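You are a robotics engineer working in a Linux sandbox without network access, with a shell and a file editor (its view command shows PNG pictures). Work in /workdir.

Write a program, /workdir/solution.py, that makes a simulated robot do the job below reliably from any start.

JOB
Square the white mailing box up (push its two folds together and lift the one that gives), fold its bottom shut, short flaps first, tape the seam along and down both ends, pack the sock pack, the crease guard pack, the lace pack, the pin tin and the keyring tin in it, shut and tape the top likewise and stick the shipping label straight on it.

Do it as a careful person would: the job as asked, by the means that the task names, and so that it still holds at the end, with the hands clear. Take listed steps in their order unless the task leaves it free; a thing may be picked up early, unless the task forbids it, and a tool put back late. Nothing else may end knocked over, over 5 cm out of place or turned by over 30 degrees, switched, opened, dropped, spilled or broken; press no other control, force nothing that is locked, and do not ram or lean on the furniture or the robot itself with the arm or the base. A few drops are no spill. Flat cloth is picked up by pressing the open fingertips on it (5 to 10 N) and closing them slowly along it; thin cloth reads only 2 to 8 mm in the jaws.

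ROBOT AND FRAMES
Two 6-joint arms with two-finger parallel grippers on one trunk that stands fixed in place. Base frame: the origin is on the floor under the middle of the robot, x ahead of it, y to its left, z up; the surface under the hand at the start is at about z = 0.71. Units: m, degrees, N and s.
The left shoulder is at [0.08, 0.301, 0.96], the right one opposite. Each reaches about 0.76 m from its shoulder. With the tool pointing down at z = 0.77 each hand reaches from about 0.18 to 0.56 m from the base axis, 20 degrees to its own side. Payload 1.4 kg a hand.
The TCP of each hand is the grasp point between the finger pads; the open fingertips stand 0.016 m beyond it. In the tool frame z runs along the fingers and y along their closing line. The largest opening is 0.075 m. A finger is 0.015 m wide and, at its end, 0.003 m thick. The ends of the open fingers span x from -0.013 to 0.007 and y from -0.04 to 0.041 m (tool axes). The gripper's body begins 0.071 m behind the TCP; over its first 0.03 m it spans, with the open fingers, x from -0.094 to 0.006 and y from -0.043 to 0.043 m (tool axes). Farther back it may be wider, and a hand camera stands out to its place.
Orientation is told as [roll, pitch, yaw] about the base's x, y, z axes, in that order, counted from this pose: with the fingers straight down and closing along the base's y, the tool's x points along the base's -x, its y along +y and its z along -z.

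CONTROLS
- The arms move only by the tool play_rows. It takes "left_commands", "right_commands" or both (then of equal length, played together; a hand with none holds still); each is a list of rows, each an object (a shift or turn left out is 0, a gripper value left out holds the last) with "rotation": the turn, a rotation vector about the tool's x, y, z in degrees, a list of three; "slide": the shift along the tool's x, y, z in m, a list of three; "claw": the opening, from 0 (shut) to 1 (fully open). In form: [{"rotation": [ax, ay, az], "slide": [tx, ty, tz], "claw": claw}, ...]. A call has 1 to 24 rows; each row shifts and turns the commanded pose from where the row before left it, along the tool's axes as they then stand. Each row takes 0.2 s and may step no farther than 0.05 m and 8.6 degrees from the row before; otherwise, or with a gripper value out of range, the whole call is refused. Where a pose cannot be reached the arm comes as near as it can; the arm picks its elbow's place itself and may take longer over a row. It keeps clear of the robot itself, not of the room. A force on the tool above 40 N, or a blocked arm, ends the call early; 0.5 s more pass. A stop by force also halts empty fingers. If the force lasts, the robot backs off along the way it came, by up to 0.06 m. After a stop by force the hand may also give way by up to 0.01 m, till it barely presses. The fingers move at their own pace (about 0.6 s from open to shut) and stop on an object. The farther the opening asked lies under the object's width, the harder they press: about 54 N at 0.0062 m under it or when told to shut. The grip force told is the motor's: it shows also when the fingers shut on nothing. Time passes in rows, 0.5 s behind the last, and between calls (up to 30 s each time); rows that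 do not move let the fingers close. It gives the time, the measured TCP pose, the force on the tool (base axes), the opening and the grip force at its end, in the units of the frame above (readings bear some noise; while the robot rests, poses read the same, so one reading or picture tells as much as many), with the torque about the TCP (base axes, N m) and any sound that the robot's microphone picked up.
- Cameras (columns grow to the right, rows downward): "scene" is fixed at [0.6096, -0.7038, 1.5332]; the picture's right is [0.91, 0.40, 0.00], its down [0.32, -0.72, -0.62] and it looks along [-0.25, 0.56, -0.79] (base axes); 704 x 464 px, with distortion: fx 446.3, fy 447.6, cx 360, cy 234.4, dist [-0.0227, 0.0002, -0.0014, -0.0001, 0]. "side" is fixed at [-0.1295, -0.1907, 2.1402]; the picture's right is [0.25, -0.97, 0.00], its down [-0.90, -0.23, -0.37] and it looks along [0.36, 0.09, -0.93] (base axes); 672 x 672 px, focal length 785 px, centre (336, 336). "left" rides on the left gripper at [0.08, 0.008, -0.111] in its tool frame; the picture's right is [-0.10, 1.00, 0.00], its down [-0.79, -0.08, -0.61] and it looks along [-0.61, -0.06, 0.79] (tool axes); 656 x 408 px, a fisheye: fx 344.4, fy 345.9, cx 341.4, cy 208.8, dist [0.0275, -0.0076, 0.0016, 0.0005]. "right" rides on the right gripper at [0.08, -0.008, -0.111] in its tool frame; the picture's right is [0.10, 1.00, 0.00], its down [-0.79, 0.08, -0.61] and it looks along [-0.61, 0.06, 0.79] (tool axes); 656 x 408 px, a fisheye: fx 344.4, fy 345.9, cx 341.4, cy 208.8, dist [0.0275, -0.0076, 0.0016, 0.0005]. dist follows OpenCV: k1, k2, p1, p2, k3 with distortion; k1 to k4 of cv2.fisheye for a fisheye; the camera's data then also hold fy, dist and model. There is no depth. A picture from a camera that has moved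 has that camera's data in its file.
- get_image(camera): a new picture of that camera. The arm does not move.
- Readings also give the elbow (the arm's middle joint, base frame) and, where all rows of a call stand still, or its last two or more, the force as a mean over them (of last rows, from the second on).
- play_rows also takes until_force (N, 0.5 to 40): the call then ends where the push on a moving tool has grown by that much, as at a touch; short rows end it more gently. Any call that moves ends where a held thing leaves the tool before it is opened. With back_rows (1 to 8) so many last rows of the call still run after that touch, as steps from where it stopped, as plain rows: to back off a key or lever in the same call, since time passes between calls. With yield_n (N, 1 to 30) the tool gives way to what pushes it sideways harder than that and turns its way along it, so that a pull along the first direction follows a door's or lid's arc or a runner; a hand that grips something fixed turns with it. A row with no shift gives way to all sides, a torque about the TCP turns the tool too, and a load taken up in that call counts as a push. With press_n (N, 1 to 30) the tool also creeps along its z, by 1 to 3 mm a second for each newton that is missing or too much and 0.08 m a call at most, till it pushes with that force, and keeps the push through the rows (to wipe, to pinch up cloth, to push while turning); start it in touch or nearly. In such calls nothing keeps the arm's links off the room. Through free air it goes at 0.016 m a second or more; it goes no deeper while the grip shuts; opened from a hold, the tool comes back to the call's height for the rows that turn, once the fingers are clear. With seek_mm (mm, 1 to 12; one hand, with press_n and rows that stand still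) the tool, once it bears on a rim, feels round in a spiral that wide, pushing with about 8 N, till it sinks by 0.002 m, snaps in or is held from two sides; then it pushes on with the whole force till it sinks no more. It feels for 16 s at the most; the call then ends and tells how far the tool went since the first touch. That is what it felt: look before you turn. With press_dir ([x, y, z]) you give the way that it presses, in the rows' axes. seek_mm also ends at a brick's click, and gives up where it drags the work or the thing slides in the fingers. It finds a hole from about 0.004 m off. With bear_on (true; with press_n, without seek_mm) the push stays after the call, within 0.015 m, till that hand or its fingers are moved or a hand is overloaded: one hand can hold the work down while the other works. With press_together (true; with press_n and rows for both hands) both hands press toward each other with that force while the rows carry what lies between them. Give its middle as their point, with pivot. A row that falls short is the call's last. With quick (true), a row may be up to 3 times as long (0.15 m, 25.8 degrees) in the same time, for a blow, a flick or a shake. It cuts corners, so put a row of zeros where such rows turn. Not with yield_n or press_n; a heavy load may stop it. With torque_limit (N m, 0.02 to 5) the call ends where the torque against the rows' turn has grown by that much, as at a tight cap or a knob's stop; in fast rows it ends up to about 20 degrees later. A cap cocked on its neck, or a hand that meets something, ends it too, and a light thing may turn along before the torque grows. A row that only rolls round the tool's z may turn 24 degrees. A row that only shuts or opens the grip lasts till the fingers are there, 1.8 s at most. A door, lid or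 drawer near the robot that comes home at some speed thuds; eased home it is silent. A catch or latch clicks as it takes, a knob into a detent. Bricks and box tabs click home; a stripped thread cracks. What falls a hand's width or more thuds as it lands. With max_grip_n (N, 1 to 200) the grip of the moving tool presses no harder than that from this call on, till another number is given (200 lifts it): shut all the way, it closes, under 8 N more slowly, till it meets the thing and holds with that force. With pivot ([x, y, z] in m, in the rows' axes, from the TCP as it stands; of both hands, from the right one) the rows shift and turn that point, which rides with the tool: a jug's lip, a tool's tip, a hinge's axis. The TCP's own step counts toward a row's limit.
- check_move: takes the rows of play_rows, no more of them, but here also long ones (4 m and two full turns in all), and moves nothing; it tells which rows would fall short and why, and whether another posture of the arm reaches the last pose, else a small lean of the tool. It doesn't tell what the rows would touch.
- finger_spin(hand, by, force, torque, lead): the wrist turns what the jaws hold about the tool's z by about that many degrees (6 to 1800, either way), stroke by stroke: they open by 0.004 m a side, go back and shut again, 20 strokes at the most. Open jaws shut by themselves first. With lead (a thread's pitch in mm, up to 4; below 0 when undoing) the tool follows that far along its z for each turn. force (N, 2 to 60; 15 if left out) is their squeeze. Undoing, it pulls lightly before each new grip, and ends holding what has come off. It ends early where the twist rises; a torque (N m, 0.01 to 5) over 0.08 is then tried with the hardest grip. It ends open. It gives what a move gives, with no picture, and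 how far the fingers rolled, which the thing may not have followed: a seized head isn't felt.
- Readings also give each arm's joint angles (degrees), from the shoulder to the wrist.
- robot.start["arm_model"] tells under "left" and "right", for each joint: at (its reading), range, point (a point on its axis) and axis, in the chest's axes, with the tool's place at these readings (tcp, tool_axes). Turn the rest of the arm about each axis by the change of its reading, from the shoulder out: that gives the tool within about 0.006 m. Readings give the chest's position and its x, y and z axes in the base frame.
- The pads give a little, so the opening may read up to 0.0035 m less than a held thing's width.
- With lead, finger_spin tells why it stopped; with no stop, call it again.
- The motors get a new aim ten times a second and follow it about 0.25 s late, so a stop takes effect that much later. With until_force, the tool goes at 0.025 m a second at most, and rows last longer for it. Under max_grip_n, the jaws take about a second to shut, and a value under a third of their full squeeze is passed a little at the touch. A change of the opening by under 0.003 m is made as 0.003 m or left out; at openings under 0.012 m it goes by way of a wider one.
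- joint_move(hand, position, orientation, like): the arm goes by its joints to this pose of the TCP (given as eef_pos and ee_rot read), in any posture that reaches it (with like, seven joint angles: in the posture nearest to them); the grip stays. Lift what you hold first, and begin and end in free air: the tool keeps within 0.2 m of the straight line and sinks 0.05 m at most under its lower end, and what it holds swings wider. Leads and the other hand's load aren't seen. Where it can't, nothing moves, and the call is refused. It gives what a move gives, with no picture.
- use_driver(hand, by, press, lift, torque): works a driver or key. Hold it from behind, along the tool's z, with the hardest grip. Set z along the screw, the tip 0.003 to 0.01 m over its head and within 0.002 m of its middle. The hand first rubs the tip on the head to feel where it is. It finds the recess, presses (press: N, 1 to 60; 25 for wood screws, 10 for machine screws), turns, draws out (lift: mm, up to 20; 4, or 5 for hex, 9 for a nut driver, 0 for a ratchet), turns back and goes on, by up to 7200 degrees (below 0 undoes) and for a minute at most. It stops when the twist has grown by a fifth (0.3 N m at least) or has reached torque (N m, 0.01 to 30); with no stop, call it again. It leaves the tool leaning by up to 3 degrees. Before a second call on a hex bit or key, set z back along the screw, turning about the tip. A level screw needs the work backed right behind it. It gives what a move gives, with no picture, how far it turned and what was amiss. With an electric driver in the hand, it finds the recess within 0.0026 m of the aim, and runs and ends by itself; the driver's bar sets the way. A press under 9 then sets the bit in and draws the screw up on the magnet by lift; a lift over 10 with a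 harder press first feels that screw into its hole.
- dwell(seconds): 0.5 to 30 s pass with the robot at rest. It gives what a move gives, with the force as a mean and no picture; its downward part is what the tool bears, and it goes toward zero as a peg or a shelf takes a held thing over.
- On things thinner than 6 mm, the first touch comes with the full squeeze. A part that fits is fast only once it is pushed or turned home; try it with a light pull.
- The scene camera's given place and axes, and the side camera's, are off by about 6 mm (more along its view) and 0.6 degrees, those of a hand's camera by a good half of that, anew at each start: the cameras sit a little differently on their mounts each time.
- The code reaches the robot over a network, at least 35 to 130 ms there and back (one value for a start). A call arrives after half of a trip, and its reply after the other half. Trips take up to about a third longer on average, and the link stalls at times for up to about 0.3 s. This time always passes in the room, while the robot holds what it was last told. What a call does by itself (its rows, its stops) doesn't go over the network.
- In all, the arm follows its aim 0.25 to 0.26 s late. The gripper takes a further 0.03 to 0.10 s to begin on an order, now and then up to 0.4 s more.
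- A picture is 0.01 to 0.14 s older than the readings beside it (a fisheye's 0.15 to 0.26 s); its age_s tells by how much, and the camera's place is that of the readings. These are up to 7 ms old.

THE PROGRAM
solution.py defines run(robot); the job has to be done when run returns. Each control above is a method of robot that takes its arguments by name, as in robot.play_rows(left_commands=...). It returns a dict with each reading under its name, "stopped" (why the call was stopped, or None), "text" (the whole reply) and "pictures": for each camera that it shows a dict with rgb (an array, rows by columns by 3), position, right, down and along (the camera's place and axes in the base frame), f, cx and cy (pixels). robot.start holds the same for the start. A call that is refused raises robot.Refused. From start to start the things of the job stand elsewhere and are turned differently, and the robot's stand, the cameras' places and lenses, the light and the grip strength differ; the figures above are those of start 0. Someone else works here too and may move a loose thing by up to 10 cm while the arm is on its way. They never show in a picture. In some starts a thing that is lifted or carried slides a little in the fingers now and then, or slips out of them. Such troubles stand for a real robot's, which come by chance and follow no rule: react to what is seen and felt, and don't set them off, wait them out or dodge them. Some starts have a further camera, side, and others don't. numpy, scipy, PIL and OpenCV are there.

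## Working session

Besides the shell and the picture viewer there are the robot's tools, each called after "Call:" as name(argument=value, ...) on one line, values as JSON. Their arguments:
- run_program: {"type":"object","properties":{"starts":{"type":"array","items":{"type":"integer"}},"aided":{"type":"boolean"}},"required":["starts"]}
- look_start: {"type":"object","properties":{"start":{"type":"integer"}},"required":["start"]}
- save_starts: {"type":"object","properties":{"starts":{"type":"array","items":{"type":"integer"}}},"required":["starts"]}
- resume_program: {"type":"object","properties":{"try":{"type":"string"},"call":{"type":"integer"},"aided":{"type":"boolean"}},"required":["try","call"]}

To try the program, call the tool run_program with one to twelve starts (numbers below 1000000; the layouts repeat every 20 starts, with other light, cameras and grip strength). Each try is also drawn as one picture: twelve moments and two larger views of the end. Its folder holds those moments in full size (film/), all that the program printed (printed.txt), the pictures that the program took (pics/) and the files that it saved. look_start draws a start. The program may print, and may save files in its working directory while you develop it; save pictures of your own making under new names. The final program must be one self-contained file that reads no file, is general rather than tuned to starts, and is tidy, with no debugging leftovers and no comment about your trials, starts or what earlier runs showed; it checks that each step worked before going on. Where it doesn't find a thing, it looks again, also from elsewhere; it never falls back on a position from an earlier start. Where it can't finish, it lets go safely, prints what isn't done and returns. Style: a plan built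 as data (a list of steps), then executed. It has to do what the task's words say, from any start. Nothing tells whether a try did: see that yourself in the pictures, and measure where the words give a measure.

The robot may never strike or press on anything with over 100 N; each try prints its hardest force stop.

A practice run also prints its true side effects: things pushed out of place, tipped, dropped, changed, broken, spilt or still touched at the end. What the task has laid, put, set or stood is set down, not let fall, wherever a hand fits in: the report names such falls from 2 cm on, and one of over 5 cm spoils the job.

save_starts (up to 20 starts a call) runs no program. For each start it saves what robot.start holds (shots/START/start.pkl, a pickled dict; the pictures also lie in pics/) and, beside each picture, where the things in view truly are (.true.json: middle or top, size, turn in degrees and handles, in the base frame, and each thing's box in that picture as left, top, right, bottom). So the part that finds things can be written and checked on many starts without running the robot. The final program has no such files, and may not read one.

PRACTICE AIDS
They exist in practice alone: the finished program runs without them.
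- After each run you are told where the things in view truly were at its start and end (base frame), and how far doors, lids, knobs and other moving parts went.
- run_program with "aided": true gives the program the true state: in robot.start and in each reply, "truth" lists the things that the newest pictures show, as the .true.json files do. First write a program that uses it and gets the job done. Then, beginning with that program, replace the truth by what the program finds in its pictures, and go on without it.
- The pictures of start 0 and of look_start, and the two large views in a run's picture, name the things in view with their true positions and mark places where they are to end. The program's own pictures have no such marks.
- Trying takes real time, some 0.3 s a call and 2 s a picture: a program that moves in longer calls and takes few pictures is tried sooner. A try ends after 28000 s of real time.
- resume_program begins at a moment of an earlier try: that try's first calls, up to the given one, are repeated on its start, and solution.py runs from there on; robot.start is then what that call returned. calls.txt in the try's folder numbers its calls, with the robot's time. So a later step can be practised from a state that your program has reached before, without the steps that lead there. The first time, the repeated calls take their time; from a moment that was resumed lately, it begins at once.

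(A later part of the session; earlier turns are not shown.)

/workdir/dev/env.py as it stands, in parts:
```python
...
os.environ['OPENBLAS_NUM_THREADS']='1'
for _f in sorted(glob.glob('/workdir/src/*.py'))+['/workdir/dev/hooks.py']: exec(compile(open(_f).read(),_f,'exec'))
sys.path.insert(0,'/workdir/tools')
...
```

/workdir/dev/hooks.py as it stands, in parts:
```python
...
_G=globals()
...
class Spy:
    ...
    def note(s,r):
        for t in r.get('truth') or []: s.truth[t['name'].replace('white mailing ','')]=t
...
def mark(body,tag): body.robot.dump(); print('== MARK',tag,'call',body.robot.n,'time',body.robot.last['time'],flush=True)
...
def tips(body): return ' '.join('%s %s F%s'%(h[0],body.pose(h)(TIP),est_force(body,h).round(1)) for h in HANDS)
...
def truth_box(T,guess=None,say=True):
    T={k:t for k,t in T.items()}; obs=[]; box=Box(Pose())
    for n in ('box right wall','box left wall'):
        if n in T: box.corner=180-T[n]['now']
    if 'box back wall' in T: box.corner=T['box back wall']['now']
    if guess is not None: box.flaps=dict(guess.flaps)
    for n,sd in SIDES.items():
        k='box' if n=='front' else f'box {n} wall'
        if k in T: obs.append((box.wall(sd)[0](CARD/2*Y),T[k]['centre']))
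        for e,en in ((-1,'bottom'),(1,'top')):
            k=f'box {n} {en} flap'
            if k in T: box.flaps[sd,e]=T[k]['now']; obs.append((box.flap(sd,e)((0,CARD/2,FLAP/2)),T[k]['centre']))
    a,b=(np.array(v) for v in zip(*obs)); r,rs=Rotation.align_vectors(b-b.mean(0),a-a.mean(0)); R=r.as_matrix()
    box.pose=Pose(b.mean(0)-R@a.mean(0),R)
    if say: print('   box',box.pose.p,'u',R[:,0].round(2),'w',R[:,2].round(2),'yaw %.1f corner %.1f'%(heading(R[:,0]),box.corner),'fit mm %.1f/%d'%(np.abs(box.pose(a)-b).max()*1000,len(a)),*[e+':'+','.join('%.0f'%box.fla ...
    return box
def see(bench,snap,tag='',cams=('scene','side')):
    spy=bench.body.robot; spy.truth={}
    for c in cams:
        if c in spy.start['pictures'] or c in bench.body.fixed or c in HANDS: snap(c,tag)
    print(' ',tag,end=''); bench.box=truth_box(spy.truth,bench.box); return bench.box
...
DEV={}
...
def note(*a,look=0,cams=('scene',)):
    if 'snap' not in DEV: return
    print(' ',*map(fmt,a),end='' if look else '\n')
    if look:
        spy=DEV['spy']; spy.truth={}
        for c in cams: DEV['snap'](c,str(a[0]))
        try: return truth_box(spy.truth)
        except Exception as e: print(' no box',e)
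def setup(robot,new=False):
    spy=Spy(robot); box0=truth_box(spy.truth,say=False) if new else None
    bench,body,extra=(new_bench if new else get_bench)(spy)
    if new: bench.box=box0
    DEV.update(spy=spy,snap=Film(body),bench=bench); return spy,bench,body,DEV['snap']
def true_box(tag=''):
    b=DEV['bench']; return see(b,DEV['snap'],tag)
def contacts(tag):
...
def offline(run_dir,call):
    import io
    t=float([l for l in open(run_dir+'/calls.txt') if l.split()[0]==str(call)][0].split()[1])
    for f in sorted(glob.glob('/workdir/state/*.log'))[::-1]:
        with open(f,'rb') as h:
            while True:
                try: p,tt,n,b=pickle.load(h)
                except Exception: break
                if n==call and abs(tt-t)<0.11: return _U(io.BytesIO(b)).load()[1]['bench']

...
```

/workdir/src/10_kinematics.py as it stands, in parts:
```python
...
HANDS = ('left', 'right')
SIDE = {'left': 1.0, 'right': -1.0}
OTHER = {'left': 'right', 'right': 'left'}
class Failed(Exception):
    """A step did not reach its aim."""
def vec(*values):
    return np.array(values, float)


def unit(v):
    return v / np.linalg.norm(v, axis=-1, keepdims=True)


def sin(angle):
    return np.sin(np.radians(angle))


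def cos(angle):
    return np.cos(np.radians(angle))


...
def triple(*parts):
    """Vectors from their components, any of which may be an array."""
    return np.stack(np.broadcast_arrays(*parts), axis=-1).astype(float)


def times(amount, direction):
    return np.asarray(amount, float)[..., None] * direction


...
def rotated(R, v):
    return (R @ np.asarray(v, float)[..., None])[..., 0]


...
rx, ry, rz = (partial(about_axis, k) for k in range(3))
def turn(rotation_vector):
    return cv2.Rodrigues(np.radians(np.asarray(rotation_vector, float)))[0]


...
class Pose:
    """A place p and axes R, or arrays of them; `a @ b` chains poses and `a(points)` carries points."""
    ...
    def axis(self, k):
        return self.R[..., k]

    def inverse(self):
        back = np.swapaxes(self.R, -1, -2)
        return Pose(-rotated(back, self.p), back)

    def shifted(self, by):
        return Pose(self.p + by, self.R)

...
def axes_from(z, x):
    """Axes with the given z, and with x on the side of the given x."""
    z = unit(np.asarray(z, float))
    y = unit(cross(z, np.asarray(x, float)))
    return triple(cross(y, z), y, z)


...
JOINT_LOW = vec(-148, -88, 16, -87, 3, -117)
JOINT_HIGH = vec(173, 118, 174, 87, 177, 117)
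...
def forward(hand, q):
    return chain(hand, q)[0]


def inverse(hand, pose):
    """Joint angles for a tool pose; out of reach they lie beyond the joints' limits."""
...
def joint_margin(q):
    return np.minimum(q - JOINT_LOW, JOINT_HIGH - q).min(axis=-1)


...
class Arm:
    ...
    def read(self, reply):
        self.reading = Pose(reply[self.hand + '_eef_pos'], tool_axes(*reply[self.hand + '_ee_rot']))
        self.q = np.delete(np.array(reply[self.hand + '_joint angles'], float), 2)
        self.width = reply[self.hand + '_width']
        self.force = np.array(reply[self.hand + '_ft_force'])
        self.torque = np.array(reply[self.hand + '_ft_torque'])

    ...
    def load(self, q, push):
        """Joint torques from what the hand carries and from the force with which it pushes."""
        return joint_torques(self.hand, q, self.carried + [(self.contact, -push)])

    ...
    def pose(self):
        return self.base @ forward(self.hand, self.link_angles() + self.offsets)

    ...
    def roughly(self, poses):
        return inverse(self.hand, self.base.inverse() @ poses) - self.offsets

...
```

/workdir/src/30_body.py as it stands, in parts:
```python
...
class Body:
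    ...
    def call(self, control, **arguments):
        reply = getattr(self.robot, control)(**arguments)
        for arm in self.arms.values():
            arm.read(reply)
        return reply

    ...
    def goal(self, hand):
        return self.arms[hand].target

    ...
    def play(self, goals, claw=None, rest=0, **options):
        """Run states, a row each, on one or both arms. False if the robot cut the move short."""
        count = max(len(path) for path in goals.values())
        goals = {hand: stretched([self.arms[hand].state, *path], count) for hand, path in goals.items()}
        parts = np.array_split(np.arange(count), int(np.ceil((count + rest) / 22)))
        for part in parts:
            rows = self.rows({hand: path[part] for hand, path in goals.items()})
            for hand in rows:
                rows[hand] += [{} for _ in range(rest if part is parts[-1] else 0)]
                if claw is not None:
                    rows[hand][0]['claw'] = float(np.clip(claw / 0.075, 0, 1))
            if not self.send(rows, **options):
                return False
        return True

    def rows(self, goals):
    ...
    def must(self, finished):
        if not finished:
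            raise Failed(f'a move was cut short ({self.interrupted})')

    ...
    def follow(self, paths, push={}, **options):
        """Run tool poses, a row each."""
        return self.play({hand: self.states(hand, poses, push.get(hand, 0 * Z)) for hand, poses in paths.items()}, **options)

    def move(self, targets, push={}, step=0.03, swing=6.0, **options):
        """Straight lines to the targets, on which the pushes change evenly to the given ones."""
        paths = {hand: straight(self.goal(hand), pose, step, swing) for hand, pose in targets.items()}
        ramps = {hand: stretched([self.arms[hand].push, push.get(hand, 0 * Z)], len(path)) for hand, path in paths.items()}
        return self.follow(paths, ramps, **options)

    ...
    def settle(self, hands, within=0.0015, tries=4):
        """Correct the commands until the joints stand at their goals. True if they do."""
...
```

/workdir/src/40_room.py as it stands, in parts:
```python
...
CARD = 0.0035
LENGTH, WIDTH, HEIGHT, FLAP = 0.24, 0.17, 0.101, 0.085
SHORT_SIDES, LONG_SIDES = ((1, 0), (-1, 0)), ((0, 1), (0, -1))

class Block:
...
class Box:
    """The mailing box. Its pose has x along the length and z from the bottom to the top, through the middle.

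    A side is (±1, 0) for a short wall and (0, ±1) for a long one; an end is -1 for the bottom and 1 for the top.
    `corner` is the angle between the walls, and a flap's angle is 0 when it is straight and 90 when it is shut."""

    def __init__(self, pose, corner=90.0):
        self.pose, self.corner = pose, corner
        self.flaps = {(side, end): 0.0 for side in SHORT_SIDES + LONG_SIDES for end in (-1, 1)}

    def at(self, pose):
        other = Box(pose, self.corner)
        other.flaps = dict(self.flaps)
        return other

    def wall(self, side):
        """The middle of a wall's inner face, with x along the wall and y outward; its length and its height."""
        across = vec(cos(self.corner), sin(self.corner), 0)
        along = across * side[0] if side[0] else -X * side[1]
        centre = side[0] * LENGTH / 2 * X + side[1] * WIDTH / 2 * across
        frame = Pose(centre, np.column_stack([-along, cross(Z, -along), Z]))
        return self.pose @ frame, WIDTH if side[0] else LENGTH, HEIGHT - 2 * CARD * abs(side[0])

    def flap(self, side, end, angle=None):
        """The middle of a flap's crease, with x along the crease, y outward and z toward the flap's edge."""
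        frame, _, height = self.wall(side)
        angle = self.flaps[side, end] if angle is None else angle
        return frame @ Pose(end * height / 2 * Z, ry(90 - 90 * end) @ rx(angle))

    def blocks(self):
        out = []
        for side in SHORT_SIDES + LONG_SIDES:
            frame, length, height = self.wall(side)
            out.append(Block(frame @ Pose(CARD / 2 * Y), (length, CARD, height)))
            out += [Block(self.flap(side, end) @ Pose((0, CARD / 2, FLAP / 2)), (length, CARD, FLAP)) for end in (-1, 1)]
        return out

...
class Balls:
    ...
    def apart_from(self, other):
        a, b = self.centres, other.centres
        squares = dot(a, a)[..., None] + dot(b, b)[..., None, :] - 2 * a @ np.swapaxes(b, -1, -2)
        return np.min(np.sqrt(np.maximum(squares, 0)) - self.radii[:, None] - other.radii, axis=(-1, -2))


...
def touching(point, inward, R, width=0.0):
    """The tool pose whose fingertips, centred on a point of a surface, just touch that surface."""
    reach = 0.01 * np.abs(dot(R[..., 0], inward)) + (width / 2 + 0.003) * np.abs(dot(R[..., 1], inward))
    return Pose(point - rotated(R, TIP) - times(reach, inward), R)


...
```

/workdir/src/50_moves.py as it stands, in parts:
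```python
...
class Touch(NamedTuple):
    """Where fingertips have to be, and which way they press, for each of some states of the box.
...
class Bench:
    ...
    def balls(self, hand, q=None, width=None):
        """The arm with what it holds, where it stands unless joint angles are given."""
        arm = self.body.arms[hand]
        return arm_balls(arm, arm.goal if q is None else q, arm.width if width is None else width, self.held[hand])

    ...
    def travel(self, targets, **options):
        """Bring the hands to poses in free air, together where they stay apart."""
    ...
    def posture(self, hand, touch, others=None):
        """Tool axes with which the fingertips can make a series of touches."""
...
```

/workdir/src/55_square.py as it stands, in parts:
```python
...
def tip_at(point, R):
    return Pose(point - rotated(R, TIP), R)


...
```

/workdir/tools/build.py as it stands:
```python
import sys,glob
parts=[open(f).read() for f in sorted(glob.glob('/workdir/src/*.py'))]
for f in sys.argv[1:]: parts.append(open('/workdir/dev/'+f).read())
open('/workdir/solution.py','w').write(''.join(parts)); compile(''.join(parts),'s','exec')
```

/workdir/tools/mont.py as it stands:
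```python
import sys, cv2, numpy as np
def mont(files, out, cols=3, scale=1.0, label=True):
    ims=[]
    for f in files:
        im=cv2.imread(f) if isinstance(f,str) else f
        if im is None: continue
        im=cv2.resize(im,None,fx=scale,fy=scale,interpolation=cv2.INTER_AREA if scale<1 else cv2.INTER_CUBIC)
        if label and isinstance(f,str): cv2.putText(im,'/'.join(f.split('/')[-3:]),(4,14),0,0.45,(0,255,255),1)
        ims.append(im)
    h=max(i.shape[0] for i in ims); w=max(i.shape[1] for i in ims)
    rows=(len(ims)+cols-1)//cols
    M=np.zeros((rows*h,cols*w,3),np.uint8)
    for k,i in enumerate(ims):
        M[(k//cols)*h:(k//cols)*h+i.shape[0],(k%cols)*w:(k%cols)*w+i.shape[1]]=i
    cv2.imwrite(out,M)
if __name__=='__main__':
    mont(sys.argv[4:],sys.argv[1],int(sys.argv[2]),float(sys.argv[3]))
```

View /workdir/start0/pics/000_scene.png

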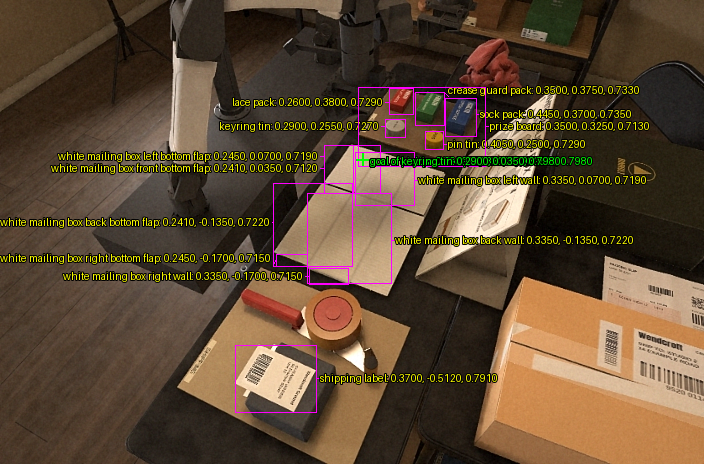

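```bash
cd /workdir; python3 - <<'E'
import re
p='src/40_room.py'; s=open(p).read()
s=s.replace("LENGTH, WIDTH, HEIGHT, FLAP = 0.24, 0.17, 0.101, 0.085\nSHORT_SIDES, LONG_SIDES = ((1, 0), (-1, 0)), ((0, 1), (0, -1))",
"LENGTH, WIDTH, HEIGHT, FLAP = 0.24, 0.17, 0.101, 0.0865\nLEFT, RIGHT, NEAR, FAR = (1, 0), (-1, 0), (0, 1), (0, -1)\nSHORT_SIDES, LONG_SIDES = (LEFT, RIGHT), (NEAR, FAR)\nDECK = (HEIGHT + CARD) / 2")
s=s.replace('''    """The mailing box. Its pose has x along the length and z from the bottom to the top, through the middle.

    A side is (±1, 0) for a short wall and (0, ±1) for a long one; an end is -1 for the bottom and 1 for the top.
''','''    """The mailing box. Its pose lies in its middle, with x along the length and z through the open ends.

    A side is (±1, 0) for a short wall and (0, ±1) for a long one; an end is -1 or 1, along z.
''')
s=s.replace('''        return other

    def wall(''','''        return other

    def folded(self, sides, angle, end=1):
        other = self.at(self.pose)
        other.flaps.update({(side, end): angle for side in sides})
        return other

    def upright(self):
        """The same box, told with its z up and its x to the left."""
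        x, z = np.sign(self.pose.R[1, 0]), np.sign(self.pose.R[2, 2])
        other = Box(self.pose @ Pose(R=np.diag([x, x * z, z])), 90 + z * (self.corner - 90))
        other.flaps = {(side, end): self.flaps[(x * side[0], x * z * side[1]), z * end] for side, end in self.flaps}
        return other

    def wall(''')
s=s.replace("return frame @ Pose(end * height / 2 * Z, ry(90 - 90 * end) @ rx(angle))","return frame @ Pose((0, CARD / 2, end * height / 2), ry(90 - 90 * end) @ rx(angle))")
s=s.replace("Block(self.flap(side, end) @ Pose((0, CARD / 2, FLAP / 2)), (length, CARD, FLAP))","Block(self.flap(side, end) @ Pose(FLAP / 2 * Z), (length, CARD, FLAP))")
open(p,'w').write(s)
p='dev/hooks.py'; s=open(p).read()
s=s.replace("box.flap(sd,e)((0,CARD/2,FLAP/2))","box.flap(sd,e)((0,0,FLAP/2))")
s=s.replace("""def true_box(tag=''):
    b=DEV['bench']; return see(b,DEV['snap'],tag)""","""def true_box(tag='',up=True):
    b=DEV['bench']; b.box=None; see(b,DEV['snap'],tag)
    if up and abs(b.box.pose.R[2,2])>0.7: b.box=b.box.upright()
    return b.box""")
open(p,'w').write(s)
E
cat > src/62_flaps.py <<'E'


# ---------------------------------------------------------------- folding the flaps

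FLAP_REACH, FLAP_FORCE, FLAP_SET = 0.066, 3.0, 0.61
HOLD_WIDTH, HOLD_FORCE = 0.04, 8.0


def on_flap(box, side, angles, along=0.0, gaps=0.0):
    """Points on the outside of an upper flap that stands at these angles, and the ways into it."""
    flap = box.flap(side, 1, np.asarray(angles, float))
    return flap(triple(0, CARD / 2 + gaps, FLAP_REACH)) + along * box.pose.axis(0), -flap.axis(1)


def flap_posture(bench, hand, side, last, along, axes, freedom, sides, others=None):
    angles = np.r_[0, np.linspace(0, last, 4)]
    boxes = [bench.box.folded(sides, angle) for angle in angles]
    return bench.posture(hand, Touch(boxes, *on_flap(bench.box, side, angles, along, vec(0.02, 0, 0, 0, 0)), axes, freedom), others)


class Sweep:
    """Shut fingertips that follow an upper flap round its crease."""

    def __init__(self, box, side, along, axes):
        self.box, self.side, self.along, self.axes = box, side, along, axes

    def poses(self, angles, gap=0.0):
        return touching(*on_flap(self.box, self.side, angles, self.along, gap), self.axes)

    def pushes(self, angles):
        return times(FLAP_FORCE * np.minimum(angles / 40, 1), on_flap(self.box, self.side, angles)[1])


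class Straddle(Sweep):
    """Open fingers with the flap's edge between them, so that they end up on both sides of the seam."""

    def poses(self, angles, gap=0.0):
        across = self.box.wall(self.side)[0].axis(1)
        tilt = turn(np.multiply.outer(1 - np.asarray(angles) / 90, 15 * self.box.pose.axis(0)))
        R = tilt @ self.axes
        middle = on_flap(self.box, self.side, angles, self.along, gap)[0] - HOLD_WIDTH / 2 * rotated(tilt, across)
        return touching(middle, -rotated(tilt, Z), R)


def sweep_flaps(body, sweeps, first, last):
    """Fold flaps from one angle to another, and check that they went along."""
    angles = np.linspace(first, last, int(abs(last - first) / 7) + 2)
    body.must(body.follow({hand: sweep.poses(angles) for hand, sweep in sweeps.items()},
                          {hand: sweep.pushes(angles) for hand, sweep in sweeps.items()}, rest=2))
    for hand, sweep in sweeps.items():
        note('swept', hand, last, body.arms[hand].miss * 1000) #DEV
        if body.arms[hand].miss @ unit(sweep.pushes(angles)[-1]) < -0.01:
            raise Failed('a flap is jammed')


def fold_short_flaps(bench, angle=124.0):
    """Fold both short flaps in, and hold them there until their creases take a set."""
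    body, box = bench.body, bench.box
    sweeps = {}
    for hand, side in zip(HANDS, SHORT_SIDES):
        outward = SIDE[hand] * box.pose.axis(0)
        axes = flap_posture(bench, hand, side, angle, 0, axes_from(-Z * cos(33) - outward * sin(33), outward), (20, 20, 50), SHORT_SIDES)
        sweeps[hand] = Sweep(box, side, 0, axes)
    bench.travel({hand: sweep.poses(0, 0.02) for hand, sweep in sweeps.items()}, claw=0)
    body.settle(HANDS, 0.003)
    body.move({hand: sweep.poses(0) for hand, sweep in sweeps.items()}, step=0.008)
    sweep_flaps(body, sweeps, 0, angle)
    body.call('dwell', seconds=10)
    body.follow({hand: sweep.poses(np.arange(angle, 60, -12), 0.004) for hand, sweep in sweeps.items()})
    body.move({hand: sweep.poses(60, 0.02) for hand, sweep in sweeps.items()})
    bench.box = box.folded(SHORT_SIDES, FLAP_SET * angle)


def fold_far_flap(bench):
    """While the left hand holds both short flaps flat, the right one brings the far flap over them; it stays on it."""
    body, box = bench.body, bench.box
    toward = box.pose.axis(1)
    flat = tip_at(box.pose((0, 0.045, DECK - 0.012)), axes_from(-Z * cos(12) - toward * sin(12), toward))
    bench.box = box.folded(SHORT_SIDES, 95)
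    axes = flap_posture(bench, 'right', FAR, 90, -0.09, axes_from(-Z, toward), (15, 15, 60), [FAR],
                        bench.balls('left', body.arms['left'].roughly(flat), 0.075))
    sweep = Sweep(box, FAR, -0.09, axes)
    bench.box = box
    bench.travel({'right': sweep.poses(0, 0.02)})
    bench.travel({'left': flat @ Pose(-0.06 * Z)}, claw=0.075)
    body.settle(HANDS, 0.001)
    body.move({'left': flat, 'right': sweep.poses(0)}, {'left': -2.5 * Z}, step=0.01, rest=1)
    note('shorts flat', body.arms['left'].miss * 1000, look=1) #DEV
    sweep_flaps(body, {'right': sweep}, 0, 50)
    note('far 50', look=1) #DEV
    body.move({'left': flat @ Pose(-0.11 * Z)})
    sweep_flaps(body, {'right': sweep}, 50, 90)
    body.move({'right': sweep.poses(90)}, {'right': -HOLD_FORCE * Z}, rest=1)
    bench.box = box.folded(SHORT_SIDES + (FAR,), 90)


def fold_near_flap(bench):
    """The left hand folds the near flap and stays on both long flaps."""
    body, box = bench.body, bench.box
    along = box.pose.axis(0)
    sweep = Straddle(box, NEAR, 0.08, axes_from(-Z * cos(10) - along * sin(10), along))
    start = sweep.poses(0, 0.012)
    bench.travel({'left': start @ Pose(-0.035 * Z)}, claw=HOLD_WIDTH)
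    body.move({'left': start}, step=0.012)
    sweep_flaps(body, {'left': sweep}, 0, 90)
    body.move({'left': sweep.poses(90)}, {'left': -HOLD_FORCE * Z}, rest=1)
    bench.box = box.folded([NEAR], 90)
E
python3 - <<'E'
p='/workdir/src/10_kinematics.py'; s=open(p).read()
s=s.replace("    return cv2.Rodrigues(np.radians(np.asarray(rotation_vector, float)))[0]","    return Rotation.from_rotvec(rotation_vector, degrees=True).as_matrix()")
open(p,'w').write(s)
E
cat > dev/x17.py <<'E'
def run(robot):
    spy,bench,body,snap=setup(robot); true_box('free')
    fold_short_flaps(bench); note('short',look=1); mark(body,'short')
    fold_far_flap(bench); note('far',look=1); mark(body,'far')
    fold_near_flap(bench); note('near',tips(body),look=1,cams=('scene','left','right')); mark(body,'near')
E
cat dev/env.py; grep -n "^95 " runs/040_start40/calls.txt; python3 -c "import scipy; print(scipy.__version__)"
```

```text
import glob,os
os.environ['OPENBLAS_NUM_THREADS']='1'
for _f in sorted(glob.glob('/workdir/src/*.py'))+['/workdir/dev/hooks.py']: exec(compile(open(_f).read(),_f,'exec'))
sys.path.insert(0,'/workdir/tools')
from mont import mont
95:95 174.5 s play_rows
1.16.1
```

```bash
cd /workdir; cat >> dev/hooks.py <<'E'
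class Dry:
    """perfect robot for offline checks"""
    Refused=KeyError
    def __init__(s,bench): s.b=bench; s.t=0; s.w={h:bench.body.arms[h].width for h in HANDS}; s.n=0; s.log=[]; bench.body.robot=s
    def reply(s):
        r={'stopped':None}; s.n+=1
        for h,a in s.b.body.arms.items():
            P=forward(h,a.goal); e=Rotation.from_matrix(P.R@np.diag([-1.,1,-1])).as_euler('xyz',degrees=True)
            r.update({h+'_eef_pos':P.p,h+'_ee_rot':e,h+'_joint angles':np.insert(a.goal,2,0),h+'_width':s.w[h],h+'_ft_force':-a.push,h+'_ft_torque':0*Z})
        s.log.append({h:(a.goal.copy(),s.w[h]) for h,a in s.b.body.arms.items()}); return r
    def play_rows(s,**kw):
        for h in HANDS:
            for r in kw.get(h+'_commands',[]): s.w[h]=r.get('claw',s.w[h]/0.075)*0.075
        s.t+=0.5+0.2*max(len(kw.get(h+'_commands',[])) for h in HANDS); return s.reply()
    def dwell(s,seconds): s.t+=seconds; return s.reply()
def dry(run_dir,call):
    b=offline(run_dir,call); d=Dry(b)
    def n(*a,look=0,cams=0): print(' ',*map(fmt,a),('| t %.0f margins '%d.t+' '.join('%.0f'%joint_margin(x.goal) for x in b.body.arms.values())+' apart %.3f'%b.balls('left').apart_from(b.balls('right'))) if look else '')
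    _G['note']=n; _G['contacts']=lambda *a:0; return b
E
cat > dev/t4.py <<'E'
exec(open('/workdir/dev/env.py').read())
b=dry('runs/040_start40',95); b.box=b.box.upright(); print(b.box.pose.p,b.box.pose.R,b.box.corner)
t=time.time()
fold_short_flaps(b); fold_far_flap(b); note('far',look=1); fold_near_flap(b); note('near',look=1); print(time.time()-t)
for h in HANDS: print(b.body.arms[h].goal)
E
python3 dev/t4.py
```

```text
Traceback (most recent call last):
  File "/workdir/dev/t4.py", line 2, in <module>
    b=dry('runs/040_start40',95); b.box=b.box.upright(); print(b.box.pose.p,b.box.pose.R,b.box.corner)
  File "/workdir/dev/hooks.py", line 181, in dry
    b=offline(run_dir,call); d=Dry(b)
                               ~~~^^^
  File "/workdir/dev/hooks.py", line 168, in __init__
    def __init__(s,bench): s.b=bench; s.t=0; s.w={h:bench.body.arms[h].width for h in HANDS}; s.n=0; s.log=[]; bench.body.robot=s
                                                    ^^^^^^^^^^
AttributeError: 'NoneType' object has no attribute 'body'
```

```bash
cd /workdir; tail -4 runs/040_start40/calls.txt; grep MARK runs/040_start40/printed.txt; head -3 runs/043*/printed.txt; ls -la state | tail -8; python3 - <<'E'
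import pickle,glob
for f in sorted(glob.glob('/workdir/state/*.log'))[-5:]:
    o=[]
    with open(f,'rb') as h:
        while True:
            try: p,t,n,b=pickle.load(h); o.append((n,t))
            except Exception: break
    print(f,o[:2],o[-3:])
E
```

```text
94 173.0 s play_rows
95 174.5 s play_rows
96 174.6 s get_image
97 174.7 s get_image
== MARK end call 99 time 174.5
== RESUMED 99
  free   box [ 0.339 -0.03   0.846] u [0.04 1.   0.  ] w [ 0.  0. -1.] yaw 87.8 corner 89.6 fit mm 0.4/4 B:0,-0,0,0 T:0,-0,0,0
  postures [-26.   1.  92.  24. -16. -82.] 0.562
-rw-r--r--  1 agent agent  180597 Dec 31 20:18 1798748224_4637.log
-rw-r--r--  1 agent agent  346948 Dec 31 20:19 1798748224_4645.log
-rw-r--r--  1 agent agent  218846 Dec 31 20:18 1798748224_4649.log
-rw-r--r--  1 agent agent  407094 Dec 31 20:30 1798748965_4854.log
-rw-r--r--  1 agent agent   96808 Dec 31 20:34 1798749227_4912.log
-rw-r--r--  1 agent agent   53378 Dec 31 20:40 1798749605_5048.log
-rw-r--r--  1 agent agent  135043 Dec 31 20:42 1798749669_5084.log
-rw-r--r--  1 agent agent  140374 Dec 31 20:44 1798749781_5124.log
/workdir/state/1798748965_4854.log [(34, 60.2), (35, 62.3)] [(106, 145.6), (107, 146.7), (108, 147.6)]
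/workdir/state/1798749227_4912.log [(75, 142.6), (76, 144.0)] [(96, 173.0), (97, 174.5), (99, 174.5)]
/workdir/state/1798749605_5048.log [(102, 178.4), (103, 179.4)] [(113, 202.8), (114, 204.0), (116, 204.0)]
/workdir/state/1798749669_5084.log [(102, 180.1), (103, 181.1)] [(135, 241.9), (138, 246.8), (140, 246.8)]
/workdir/state/1798749781_5124.log [(102, 178.9), (103, 179.9)] [(136, 252.6), (139, 258.9), (141, 258.9)]
```

```bash
cd /workdir; sed -i 's/if n==call and abs(tt-t)<0.11:/if abs(n-call)<8 and abs(tt-t)<0.11:/' dev/hooks.py; python3 dev/t4.py
```

```text
[ 0.338 -0.03   0.846] [[ 0.038 -0.999 -0.001]
 [ 0.999  0.038 -0.   ]
 [ 0.    -0.001  1.   ]] 90.4
  posture left [-0.  0. -2. -0.] 0.9998 
  posture right [ -0.  -0. -11.  -1.] 0.9997 
  swept left 124 [-0.773 -0.939  0.421] 
  swept right 124 [-0.575  0.919  0.379] 
  posture right [ -2. -15.  -0.  -0.] 0.2102 
  shorts flat [-0.984 -0.828  0.405] | t 34 margins 29 9 apart 0.010
  swept right 50 [ 0.396 -0.706 -0.132] 
  far 50 | t 36 margins 29 20 apart 0.010
  swept right 90 [ 0.413 -0.638  0.122] 
  far | t 41 margins 5 32 apart 0.029Traceback (most recent call last):
  File "/workdir/dev/t4.py", line 4, in <module>
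    fold_short_flaps(b); fold_far_flap(b); note('far',look=1); fold_near_flap(b); note('near',look=1); print(time.time()-t)
                                                               ~~~~~~~~~~~~~~^^^
  File "/workdir/src/62_flaps.py", line 103, in fold_near_flap
    bench.travel({'left': start @ Pose(-0.035 * Z)}, claw=HOLD_WIDTH)
    ~~~~~~~~~~~~^^^^^^^^^^^^^^^^^^^^^^^^^^^^^^^^^^^^^^^^^^^^^^^^^^^^^
  File "/workdir/src/50_moves.py", line 71, in travel
    goals = {hand: body.states(hand, [pose])[0, :6] for hand, pose in targets.items()}
                   ~~~~~~~~~~~^^^^^^^^^^^^^^
  File "/workdir/src/30_body.py", line 112, in states
    raise Failed(f'the {hand} hand cannot reach where it has to go')
Failed: the left hand cannot reach where it has to go
```

```bash
cd /workdir; cat > dev/t5.py <<'E'
exec(open('/workdir/dev/env.py').read())
# straddle start of near flap, left hand
for zc in (.8475,.762):
  for cx,cy in ((.305,-.03),(.34,-.03),(.41,-.03),(.305,-.13),(.34,.07),(.41,-.13)):
    box=Box(Pose((cx,cy,zc),rz(90))); al=box.pose.axis(0); print('box',cx,cy,zc)
    for lean in (0,10,20):
        row=[]
        for tilt in (-15,0,15,30,45):
            R=turn(tilt*al)@axes_from(-Z*cos(lean)-al*sin(lean),al)
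            p=on_flap(box,NEAR,0,0.08,0.012)[0]-0.02*box.pose.axis(1)
            P=touching(p,R[:,2],R); q=inverse('left',P); q2=inverse('left',P@Pose(-0.035*Z))
            row.append('%4.0f/%4.0f(j%d)'%(joint_margin(q),joint_margin(q2),1+np.minimum(q2-JOINT_LOW,JOINT_HIGH-q2).argmin()))
        print('   lean',lean,*row, R[:,2])
E
python3 dev/t5.py
```

```text
box 0.305 -0.03 0.8475
   lean 0   18/  10(j4)   10/   2(j4)   -0/  -9(j4)  -12/ -22(j4)  -25/ -39(j4) [-0.707  0.    -0.707]
   lean 10   28/  20(j4)   19/  11(j4)    9/   0(j4)   -4/ -13(j4)  -17/ -28(j4) [-0.696 -0.174 -0.696]
   lean 20   37/  30(j4)   28/  20(j4)   17/   9(j4)    5/  -4(j4)   -9/ -19(j4) [-0.664 -0.342 -0.664]
box 0.34 -0.03 0.8475
   lean 0   19/  11(j4)    9/   0(j4)   -3/ -13(j4)  -18/ -31(j4)  -34/ -64(j4) [-0.707  0.    -0.707]
   lean 10   29/  21(j4)   18/  10(j4)    5/  -3(j4)   -9/ -19(j4)  -25/ -39(j4) [-0.696 -0.174 -0.696]
   lean 20   38/  31(j4)   27/  19(j4)   14/   6(j4)   -0/ -10(j4)  -16/ -26(j4) [-0.664 -0.342 -0.664]
box 0.41 -0.03 0.8475
   lean 0   19/  12(j4)    4/  -5(j4)  -14/ -39(j4)  -51/ -64(j4)  -70/ -80(j4) [-0.707  0.    -0.707]
   lean 10   29/  22(j4)   14/   6(j4)   -3/ -14(j4)  -26/ -54(j4)  -63/ -73(j4) [-0.696 -0.174 -0.696]
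   lean 20   38/  31(j4)   23/  15(j4)    6/  -3(j4)  -13/ -28(j4)  -49/ -65(j4) [-0.664 -0.342 -0.664]
box 0.305 -0.13 0.8475
   lean 0    9/   1(j4)   -0/ -11(j4)  -13/ -40(j4)  -43/ -56(j4)  -60/ -70(j4) [-0.707  0.    -0.707]
   lean 10   24/  16(j4)   14/   6(j4)    3/  -7(j4)  -11/ -33(j4)  -40/ -58(j4) [-0.696 -0.174 -0.696]
   lean 20   37/  30(j4)   28/  20(j4)   17/   9(j4)    5/  -5(j4)  -10/ -24(j4) [-0.664 -0.342 -0.664]
box 0.34 0.07 0.8475
   lean 0   22/  14(j4)   12/   4(j4)    0/  -8(j4)  -12/ -21(j4)  -25/ -35(j4) [-0.707  0.    -0.707]
   lean 10   28/  20(j4)   17/   9(j4)    5/  -4(j4)   -8/ -17(j4)  -21/ -31(j4) [-0.696 -0.174 -0.696]
   lean 20   33/  24(j4)   21/  13(j4)    8/  -0(j4)   -5/ -13(j4)  -18/ -27(j4) [-0.664 -0.342 -0.664]
box 0.41 -0.13 0.8475
   lean 0    6/  -5(j4)  -29/ -41(j4)  -49/ -58(j3)  -64/ -71(j4)  -79/ -85(j4) [-0.707  0.    -0.707]
   lean 10   22/  14(j4)    4/  -8(j4)  -34/ -45(j4)  -54/ -62(j4)  -70/ -78(j4) [-0.696 -0.174 -0.696]
   lean 20   35/  29(j4)   19/  12(j4)   -1/ -17(j4)  -39/ -50(j4)  -60/ -68(j4) [-0.664 -0.342 -0.664]
box 0.305 -0.03 0.762
   lean 0   38/  30(j4)   29/  21(j4)   18/  11(j4)    6/  -2(j4)   -8/ -18(j4) [-0.707  0.    -0.707]
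   lean 10   48/  40(j4)   38/  31(j4)   27/  19(j4)   15/   6(j4)   -0/  -9(j4) [-0.696 -0.174 -0.696]
   lean 20   41/  44(j3)   48/  40(j4)   37/  28(j4)   23/  15(j4)    8/  -1(j4) [-0.664 -0.342 -0.664]
box 0.34 -0.03 0.762
   lean 0   38/  31(j4)   28/  20(j4)   15/   7(j4)    1/  -8(j4)  -15/ -27(j4) [-0.707  0.    -0.707]
   lean 10   49/  41(j4)   37/  29(j4)   24/  16(j4)   10/   1(j4)   -7/ -17(j4) [-0.696 -0.174 -0.696]
   lean 20   45/  47(j3)   46/  38(j4)   33/  25(j4)   18/  10(j4)    1/  -8(j4) [-0.664 -0.342 -0.664]
box 0.41 -0.03 0.762
   lean 0   38/  31(j4)   23/  16(j4)    7/  -2(j4)  -13/ -38(j4)  -53/ -65(j4) [-0.707  0.    -0.707]
   lean 10   48/  41(j4)   33/  26(j4)   16/   8(j4)   -3/ -14(j4)  -30/ -56(j4) [-0.696 -0.174 -0.696]
   lean 20   55/  51(j4)   42/  35(j4)   25/  17(j4)    6/  -3(j4)  -16/ -32(j4) [-0.664 -0.342 -0.664]
box 0.305 -0.13 0.762
   lean 0   28/  21(j4)   20/  12(j4)    9/  -0(j4)   -6/ -20(j4)  -39/ -54(j4) [-0.707  0.    -0.707]
   lean 10   42/  36(j4)   33/  26(j4)   22/  15(j4)    9/   0(j4)   -8/ -22(j4) [-0.696 -0.174 -0.696]
   lean 20   56/  49(j4)   46/  40(j4)   36/  29(j4)   23/  15(j4)    8/  -2(j4) [-0.664 -0.342 -0.664]
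box 0.34 0.07 0.762
   lean 0   43/  34(j4)   31/  23(j4)   19/  11(j4)    6/  -2(j4)   -8/ -17(j4) [-0.707  0.    -0.707]
   lean 10   37/  39(j4)   37/  28(j4)   24/  16(j4)   10/   2(j4)   -4/ -13(j4) [-0.696 -0.174 -0.696]
   lean 20   31/  35(j3)   41/  32(j4)   28/  19(j4)   14/   5(j4)   -1/  -9(j4) [-0.664 -0.342 -0.664]
box 0.41 -0.13 0.762
   lean 0   26/  19(j4)    9/   0(j4)  -27/ -39(j4)  -49/ -58(j3)  -67/ -74(j4) [-0.707  0.    -0.707]
   lean 10   40/  34(j4)   25/  18(j4)    5/  -5(j4)  -35/ -45(j4)  -57/ -65(j4) [-0.696 -0.174 -0.696]
   lean 20   54/  48(j4)   38/  32(j4)   21/  13(j4)   -1/ -23(j4)  -44/ -54(j4) [-0.664 -0.342 -0.664]
```

```bash
cd /workdir; sed -i 's|1 - np.asarray(angles) / 90, 15 \*|np.asarray(angles) / 90 - 1, 15 *|; s|-0.09, axes|-0.1, axes|g; s|-Z \* cos(10) - along \* sin(10)|-Z * cos(14) - along * sin(14)|' src/62_flaps.py; python3 dev/t4.py && python3 tools/build.py hooks.py x17.py
```

```text
[ 0.338 -0.03   0.846] [[ 0.038 -0.999 -0.001]
 [ 0.999  0.038 -0.   ]
 [ 0.    -0.001  1.   ]] 90.4
  posture left [-0.  0. -2. -0.] 0.9998 
  posture right [ -0.  -0. -11.  -1.] 0.9997 
  swept left 124 [-0.773 -0.939  0.421] 
  swept right 124 [-0.575  0.919  0.379] 
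  posture right [ -3. -15.   3.  -1.] 0.434 
  shorts flat [-0.984 -0.828  0.405] | t 36 margins 29 11 apart 0.015
  swept right 50 [ 0.372 -0.702 -0.128] 
  far 50 | t 39 margins 29 21 apart 0.015
  swept right 90 [ 0.392 -0.634  0.136] 
  far | t 44 margins 5 33 apart 0.038
  swept left 90 [-0.659 -0.5    0.213] 
  near | t 56 margins 30 33 apart 0.095
4.880435466766357
[ 40.737  20.463  93.529  56.896  77.925 -48.085]
[ 19.289  16.35  102.113  53.648  75.415  23.085]
```

Call:
resume_program(try="040_start40", call=95, aided=true)

```text
start 40: the program ran to its end; ended at 246 s after 34 calls; force stops 0; side effects: prize carton left bottom is still touched; prize carton back bottom is still touched; picture: runs/044_start40/film.png
truly, at the start (base frame, m): white mailing box middle [0.335, 0.035, 0.712], turned -90.0 degrees; sock pack middle [0.445, 0.37, 0.735], turned -90.0 degrees; white mailing box inside top [0.29, 0.035, 0.798], turned -90.0 degrees; crease guard pack middle [0.35, 0.375, 0.733], turned -90.0 degrees; lace pack middle [0.26, 0.38, 0.729], turned -90.0 degrees; pin tin middle [0.405, 0.25, 0.729], turned -90.0 degrees; keyring tin middle [0.29, 0.255, 0.727], turned -90.0 degrees; shipping label middle [0.37, -0.512, 0.791], turned -90.0 degrees; white mailing box front bottom flap middle [0.241, 0.035, 0.712], turned to 0.0 degrees (shut 90.0, open 0.0); white mailing box left bottom flap middle [0.245, 0.07, 0.719], turned to 0.0 degrees (shut 90.0, open 0.0); white mailing box left wall middle [0.335, 0.07, 0.719], turned to 2.0 degrees (shut 90.0, open 0.0); white mailing box back bottom flap middle [0.241, -0.135, 0.722], turned to 0.0 degrees (shut 90.0, open 0.0); white mailing box back wall middle [0.335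, -0.135, 0.722], turned to 178.0 degrees (shut 90.0, open 0.0); white mailing box right bottom flap middle [0.245, -0.17, 0.715], turned to -0.0 degrees (shut 90.0, open 0.0); white mailing box right wall middle [0.335, -0.17, 0.715], turned to 2.0 degrees (shut 90.0, open 0.0); white mailing box front top flap middle [0.429, 0.035, 0.712], turned to 0.0 degrees (shut 90.0, open 0.0)
truly, at the end (base frame, m): white mailing box middle [0.205, 0.007, 0.846], turned -110.0 degrees; sock pack middle [0.445, 0.37, 0.735], turned -90.0 degrees; white mailing box inside top [0.287, -0.022, 0.891], turned -110.0 degrees; crease guard pack middle [0.35, 0.375, 0.733], turned -90.0 degrees; lace pack middle [0.26, 0.38, 0.729], turned -90.0 degrees; pin tin middle [0.405, 0.25, 0.729], turned -90.0 degrees; keyring tin middle [0.29, 0.255, 0.727], turned -90.0 degrees; shipping label middle [0.37, -0.512, 0.791], turned -90.0 degrees; white mailing box left bottom flap middle [0.315, 0.054, 0.895], turned to 87.7 degrees (shut 90.0, open 0.0); white mailing box left wall middle [0.328, 0.095, 0.846], turned to 91.2 degrees (shut 90.0, open 0.0); white mailing box right bottom flap middle [0.26, -0.095, 0.904], turned to 75.9 degrees (shut 90.0, open 0.0); white mailing box back bottom flap middle [0.37, -0.047, 0.94], turned to 0.1 degrees (shut 90.0, open 0.0); white mailing box back wall middle [0.37, -0.047, 0.846], turned to 88.8 degrees (shut 90.0, open 0.0); white mailing box right wall middle [0.246, -0.135, 0.846], turned to 91.2 degrees (shut 90.0, open 0.0); white mailing box front bottom flap middle [0.205, 0.007, 0.94], turned to 0.0 degrees (shut 90.0, open 0.0); white mailing box left top flap middle [0.328, 0.095, 0.757], turned to 0.0 degrees (shut 90.0,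 open 0.0)
truly, parts that move: white mailing box front bottom flap turns from 90 (shut) to 0 (open) degrees: 0 at the start, 0 to 0 on the way, 0 at the end; white mailing box left bottom flap turns from 90 (shut) to 0 (open) degrees: 0 at the start, 0 to 124 on the way, 87.7 at the end; white mailing box left wall turns from 90 (shut) to 0 (open) degrees: 2 at the start, 2 to 91.2 on the way, 91.2 at the end; white mailing box back bottom flap turns from 90 (shut) to 0 (open) degrees: 0 at the start, 0 to 2.7 on the way, 0.1 at the end; white mailing box back wall turns from 90 (shut) to 0 (open) degrees: 178 at the start, 88.8 to 178 on the way, 88.8 at the end; white mailing box right bottom flap turns from 90 (shut) to 0 (open) degrees: -0 at the start, -0 to 126.3 on the way, 75.9 at the end; white mailing box right wall turns from 90 (shut) to 0 (open) degrees: 2 at the start, 2 to 91.2 on the way, 91.2 at the end; white mailing box front top flap turns from 90 (shut) to 0 (open) degrees: 0 at the start, 0 to 0.8 on the way, 0.8 at the end
== RESUMED 99
  free   box [ 0.339 -0.03   0.846] u [ 0.04  1.   -0.  ] w [ 0. -0. -1.] yaw 87.8 corner 89.6 fit mm 0.3/4 B:0,-0,0,0 T:0,0,0,0
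  posture left [ 0. -0. 19. -1.] 0.9996
  posture right [-0.  0. 11. -1.] 0.9998
  swept left 124 [4.085 1.417 1.24 ]
  swept right 124 [ 1.107 -1.038 -0.343]
  short   box [ 0.339 -0.03   0.846] u [0.04 1.   0.  ] w [ 0.  0. -1.] yaw 87.6 corner 89.6 fit mm 0.7/9 B:74,76,0,0 T:0,0,0,0
== MARK short call 110 time 201.9
  posture right [ -3. -15.   2.  -0.] 0.4349
  shorts flat [-2.418 -6.701  0.544]   box [ 0.339 -0.03   0.846] u [ 0.04  1.   -0.  ] w [-0. -0. -1.] yaw 87.7 corner 89.6 fit mm 0.7/10 B:84,96,0,0 T:0,-0,0,0
  swept right 50 [-6.089 -5.78  -7.797]
  far 50   box [ 0.302 -0.024  0.846] u [0.26 0.97 0.  ] w [ 0.  0. -1.] yaw 75.0 corner 88.9 fit mm 0.6/10 B:75,100,0,3 T:0,0,1,0
  swept right 90 [-1.36  -6.982 -8.369]
  far   box [ 0.287 -0.02   0.846] u [ 0.33  0.94 -0.  ] w [ 0. -0. -1.] yaw 70.6 corner 88.9 fit mm 0.8/10 B:73,76,0,2 T:0,-0,0,0
== MARK far call 125 time 231.0
  swept left 90 [-2.35  -3.001 -0.773]
  near l [0.338 0.046 0.898] F[ 0.5  0.5 -6.5] r [ 0.354 -0.143  0.884] F[-0.6  0.9 -3.7]   box [ 0.287 -0.02   0.846] u [0.33 0.94 0.  ] w [-0.  0. -1.] yaw 70.5 corner 88.8 fit mm 0.8/9 B:88,76,0,0 T:0,0,0,0
== MARK near call 133 time 245.6
```

```bash
cd /workdir
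cat > src/62_flaps.py <<'E'


# ---------------------------------------------------------------- folding the flaps

FLAP_FORCE, FLAP_SET, OVER_BEND = 3.5, 0.61, 148.0
HOLD_WIDTH, HOLD_FORCE, ANCHOR_WIDTH, ANCHOR_FORCE = 0.04, 8.0, 0.05, 11.0


def leaning(toward, angle, camera):
    """Tool axes of a hand that points down and leans toward a side, with its camera on a given side."""
    return axes_from(-Z * cos(angle) - toward * sin(angle), camera)


class Sweep(NamedTuple):
    """A fingertip that follows an upper flap round its crease, `aside` from the flap's middle.

    `finger` is that fingertip's place on the tool's y; `tilt` leans the hand outward while the flap is still open."""
    box: Box
    side: tuple
    aside: np.ndarray
    axes: np.ndarray
    finger: float = 0.0
    tilt: float = 0.0
    reach: float = 0.066

    def touches(self, angles, gaps=0.0):
        flap = self.box.flap(self.side, 1, np.asarray(angles, float))
        return flap(triple(0, CARD / 2 + gaps, self.reach)) + self.aside, -flap.axis(1)

    def poses(self, angles, gap=0.0):
        hinge = self.box.wall(self.side)[0].axis(0)
        R = turn(times(self.tilt * (np.minimum(angles, 90) / 90 - 1), hinge)) @ self.axes
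        return touching(*self.touches(angles, gap), R) @ Pose(-self.finger * Y)

    def pushes(self, angles):
        return times(FLAP_FORCE * np.minimum(angles / 40, 1), self.touches(angles)[1])

    def fitted(self, bench, hand, last, freedom, others=None):
        """The same sweep with the tool turned so that the arm has room for it."""
        angles = np.r_[0, np.linspace(0, last, 5)]
        boxes = [bench.box.folded([self.side], angle) for angle in angles]
        touch = Touch(boxes, *self.touches(angles, 0.02 * (np.arange(6) == 0)), self.axes, freedom)
        return self._replace(axes=bench.posture(hand, touch, others))


def sweep_flaps(body, sweeps, first, last):
    """Fold flaps from one angle to another. A hand that folds none holds the box against the other's push."""
    angles = np.linspace(first, last, int(abs(last - first) / 7) + 2)
    paths = {hand: sweep.poses(angles) for hand, sweep in sweeps.items()}
    pushes = {hand: sweep.pushes(angles) for hand, sweep in sweeps.items()}
    for hand in set(HANDS) - set(sweeps):
        paths[hand] = [body.goal(hand)] * len(angles)
        pushes[hand] = -ANCHOR_FORCE * Z - pushes[OTHER[hand]] * (1, 1, 0)
    body.must(body.follow(paths, pushes, rest=2))
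    for hand in sweeps:
        note('swept', hand, last, body.arms[hand].miss * 1000, look=1) #DEV
        if body.arms[hand].miss @ unit(pushes[hand][-1]) < -0.01:
            raise Failed('a flap is jammed')


def press(body, forces):
    """Hands stay where they are and press straight down."""
    body.move({hand: body.goal(hand) for hand in forces}, {hand: -force * Z for hand, force in forces.items()}, rest=1)


def fold_short_flaps(bench):
    """The left hand folds its flap and stays on it, one finger on the wall; the right flap is bent until it lies flat by itself."""
    body, box = bench.body, bench.box
    along, toward = box.pose.axis(0), box.pose.axis(1)
    left = Sweep(box, LEFT, 0.04 * toward, leaning(toward, 10, toward), -ANCHOR_WIDTH / 2 - 0.0015, 15, ANCHOR_WIDTH + 0.007)
    anchor = bench.balls('left', body.arms['left'].roughly(left.poses(90)), ANCHOR_WIDTH)
    right = Sweep(box, RIGHT, 0.02 * toward, leaning(-along, 18, -along)).fitted(bench, 'right', OVER_BEND, (15, 15, 40), anchor)
    sweeps = {'left': left, 'right': right}
    bench.travel({'left': left.poses(0, 0.025), 'right': right.poses(0, 0.02)}, claw={'left': ANCHOR_WIDTH, 'right': 0})
    body.settle(HANDS, 0.002)
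    body.move({hand: sweep.poses(0) for hand, sweep in sweeps.items()}, step=0.008)
    sweep_flaps(body, sweeps, 0, 90)
    press(body, {'left': ANCHOR_FORCE})
    sweep_flaps(body, {'right': right}, 90, OVER_BEND)
    body.call('dwell', seconds=12)
    note('held', tips(body), look=1) #DEV
    body.follow({'right': right.poses(np.arange(OVER_BEND, 80, -10), 0.003)})
    body.move({'right': right.poses(80, 0.02)})
    press(body, {'left': ANCHOR_FORCE})
    bench.box = box.folded(SHORT_SIDES, 90)


def fold_far_flap(bench):
    """The right hand brings the far flap over the short ones and stays on it."""
    body, box = bench.body, bench.box
    sweep = Sweep(box, FAR, -0.07 * box.pose.axis(0), leaning(X, 0, box.pose.axis(1))).fitted(bench, 'right', 90, (12, 12, 60))
    bench.travel({'right': sweep.poses(0, 0.02)})
    body.move({'right': sweep.poses(0)}, step=0.008)
    sweep_flaps(body, {'right': sweep}, 0, 90)
    press(body, {'right': ANCHOR_FORCE, 'left': 0})
    body.move({'left': body.goal('left').shifted(0.03 * Z)})
    bench.box = box.folded([FAR], 90)


def fold_near_flap(bench):
    """The left hand takes the near flap between its open fingers and folds it, so that it ends up on both long flaps."""
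    body, box = bench.body, bench.box
    along = box.pose.axis(0)
    sweep = Sweep(box, NEAR, 0.08 * along, leaning(along, 14, along), -HOLD_WIDTH / 2 - 0.0015, 15)
    start = sweep.poses(0, 0.012)
    bench.travel({'left': start @ Pose(-0.035 * Z)}, claw=HOLD_WIDTH)
    body.move({'left': start}, step=0.012)
    sweep_flaps(body, {'left': sweep}, 0, 90)
    press(body, dict.fromkeys(HANDS, HOLD_FORCE))
    bench.box = box.folded([NEAR], 90)
E
python3 - <<'E'
p='/workdir/src/30_body.py'; s=open(p).read()
s=s.replace("""                    rows[hand][0]['claw'] = float(np.clip(claw / 0.075, 0, 1))""","""                    rows[hand][0]['claw'] = float(np.clip((claw[hand] if isinstance(claw, dict) else claw) / 0.075, 0, 1))""")
open(p,'w').write(s)
E
cat >> dev/t4.py <<'E'
P=b.body.goal('left'); print([b.box.pose.inverse()(P((-.003,y,.016))) for y in(-.0215,.0215)])
E
python3 dev/t4.py && python3 tools/build.py hooks.py x17.py
```

```text
[ 0.338 -0.03   0.846] [[ 0.038 -0.999 -0.001]
 [ 0.999  0.038 -0.   ]
 [ 0.    -0.001  1.   ]] 90.4
  posture right [-3. -8. -2. -1.] 0.8583 
  swept left 90 [0.375 0.618 0.209] | t 9 margins 32 30 apart 0.020
  swept right 90 [ 0.55  -0.465  0.413] | t 9 margins 32 30 apart 0.020
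  swept right 148 [-0.544  0.928  0.368] | t 13 margins 31 42 apart 0.056
  held l [0.303 0.063 0.897] F[ -0.4   3.3 -12.1] r [ 0.315 -0.105  0.844] F[-0.1 -3.9 -3.6] | t 25 margins 31 42 apart 0.056
  posture right [-9. -6. 32. -0.] 0.8924 
  swept right 90 [ 0.426 -0.634  0.114] | t 39 margins 32 35 apart 0.062
  far | t 41 margins 25 35 apart 0.054
  swept left 90 [-0.665 -0.5    0.208] | t 50 margins 30 35 apart 0.040
  near | t 51 margins 30 35 apart 0.040
3.6515235900878906
[ 40.594  20.722  93.175  57.02   77.904 -48.23 ]
[ 26.793  14.212 103.784  51.889  87.222  59.108]
[array([0.079, 0.021, 0.055]), array([ 0.079, -0.022,  0.055])]
```

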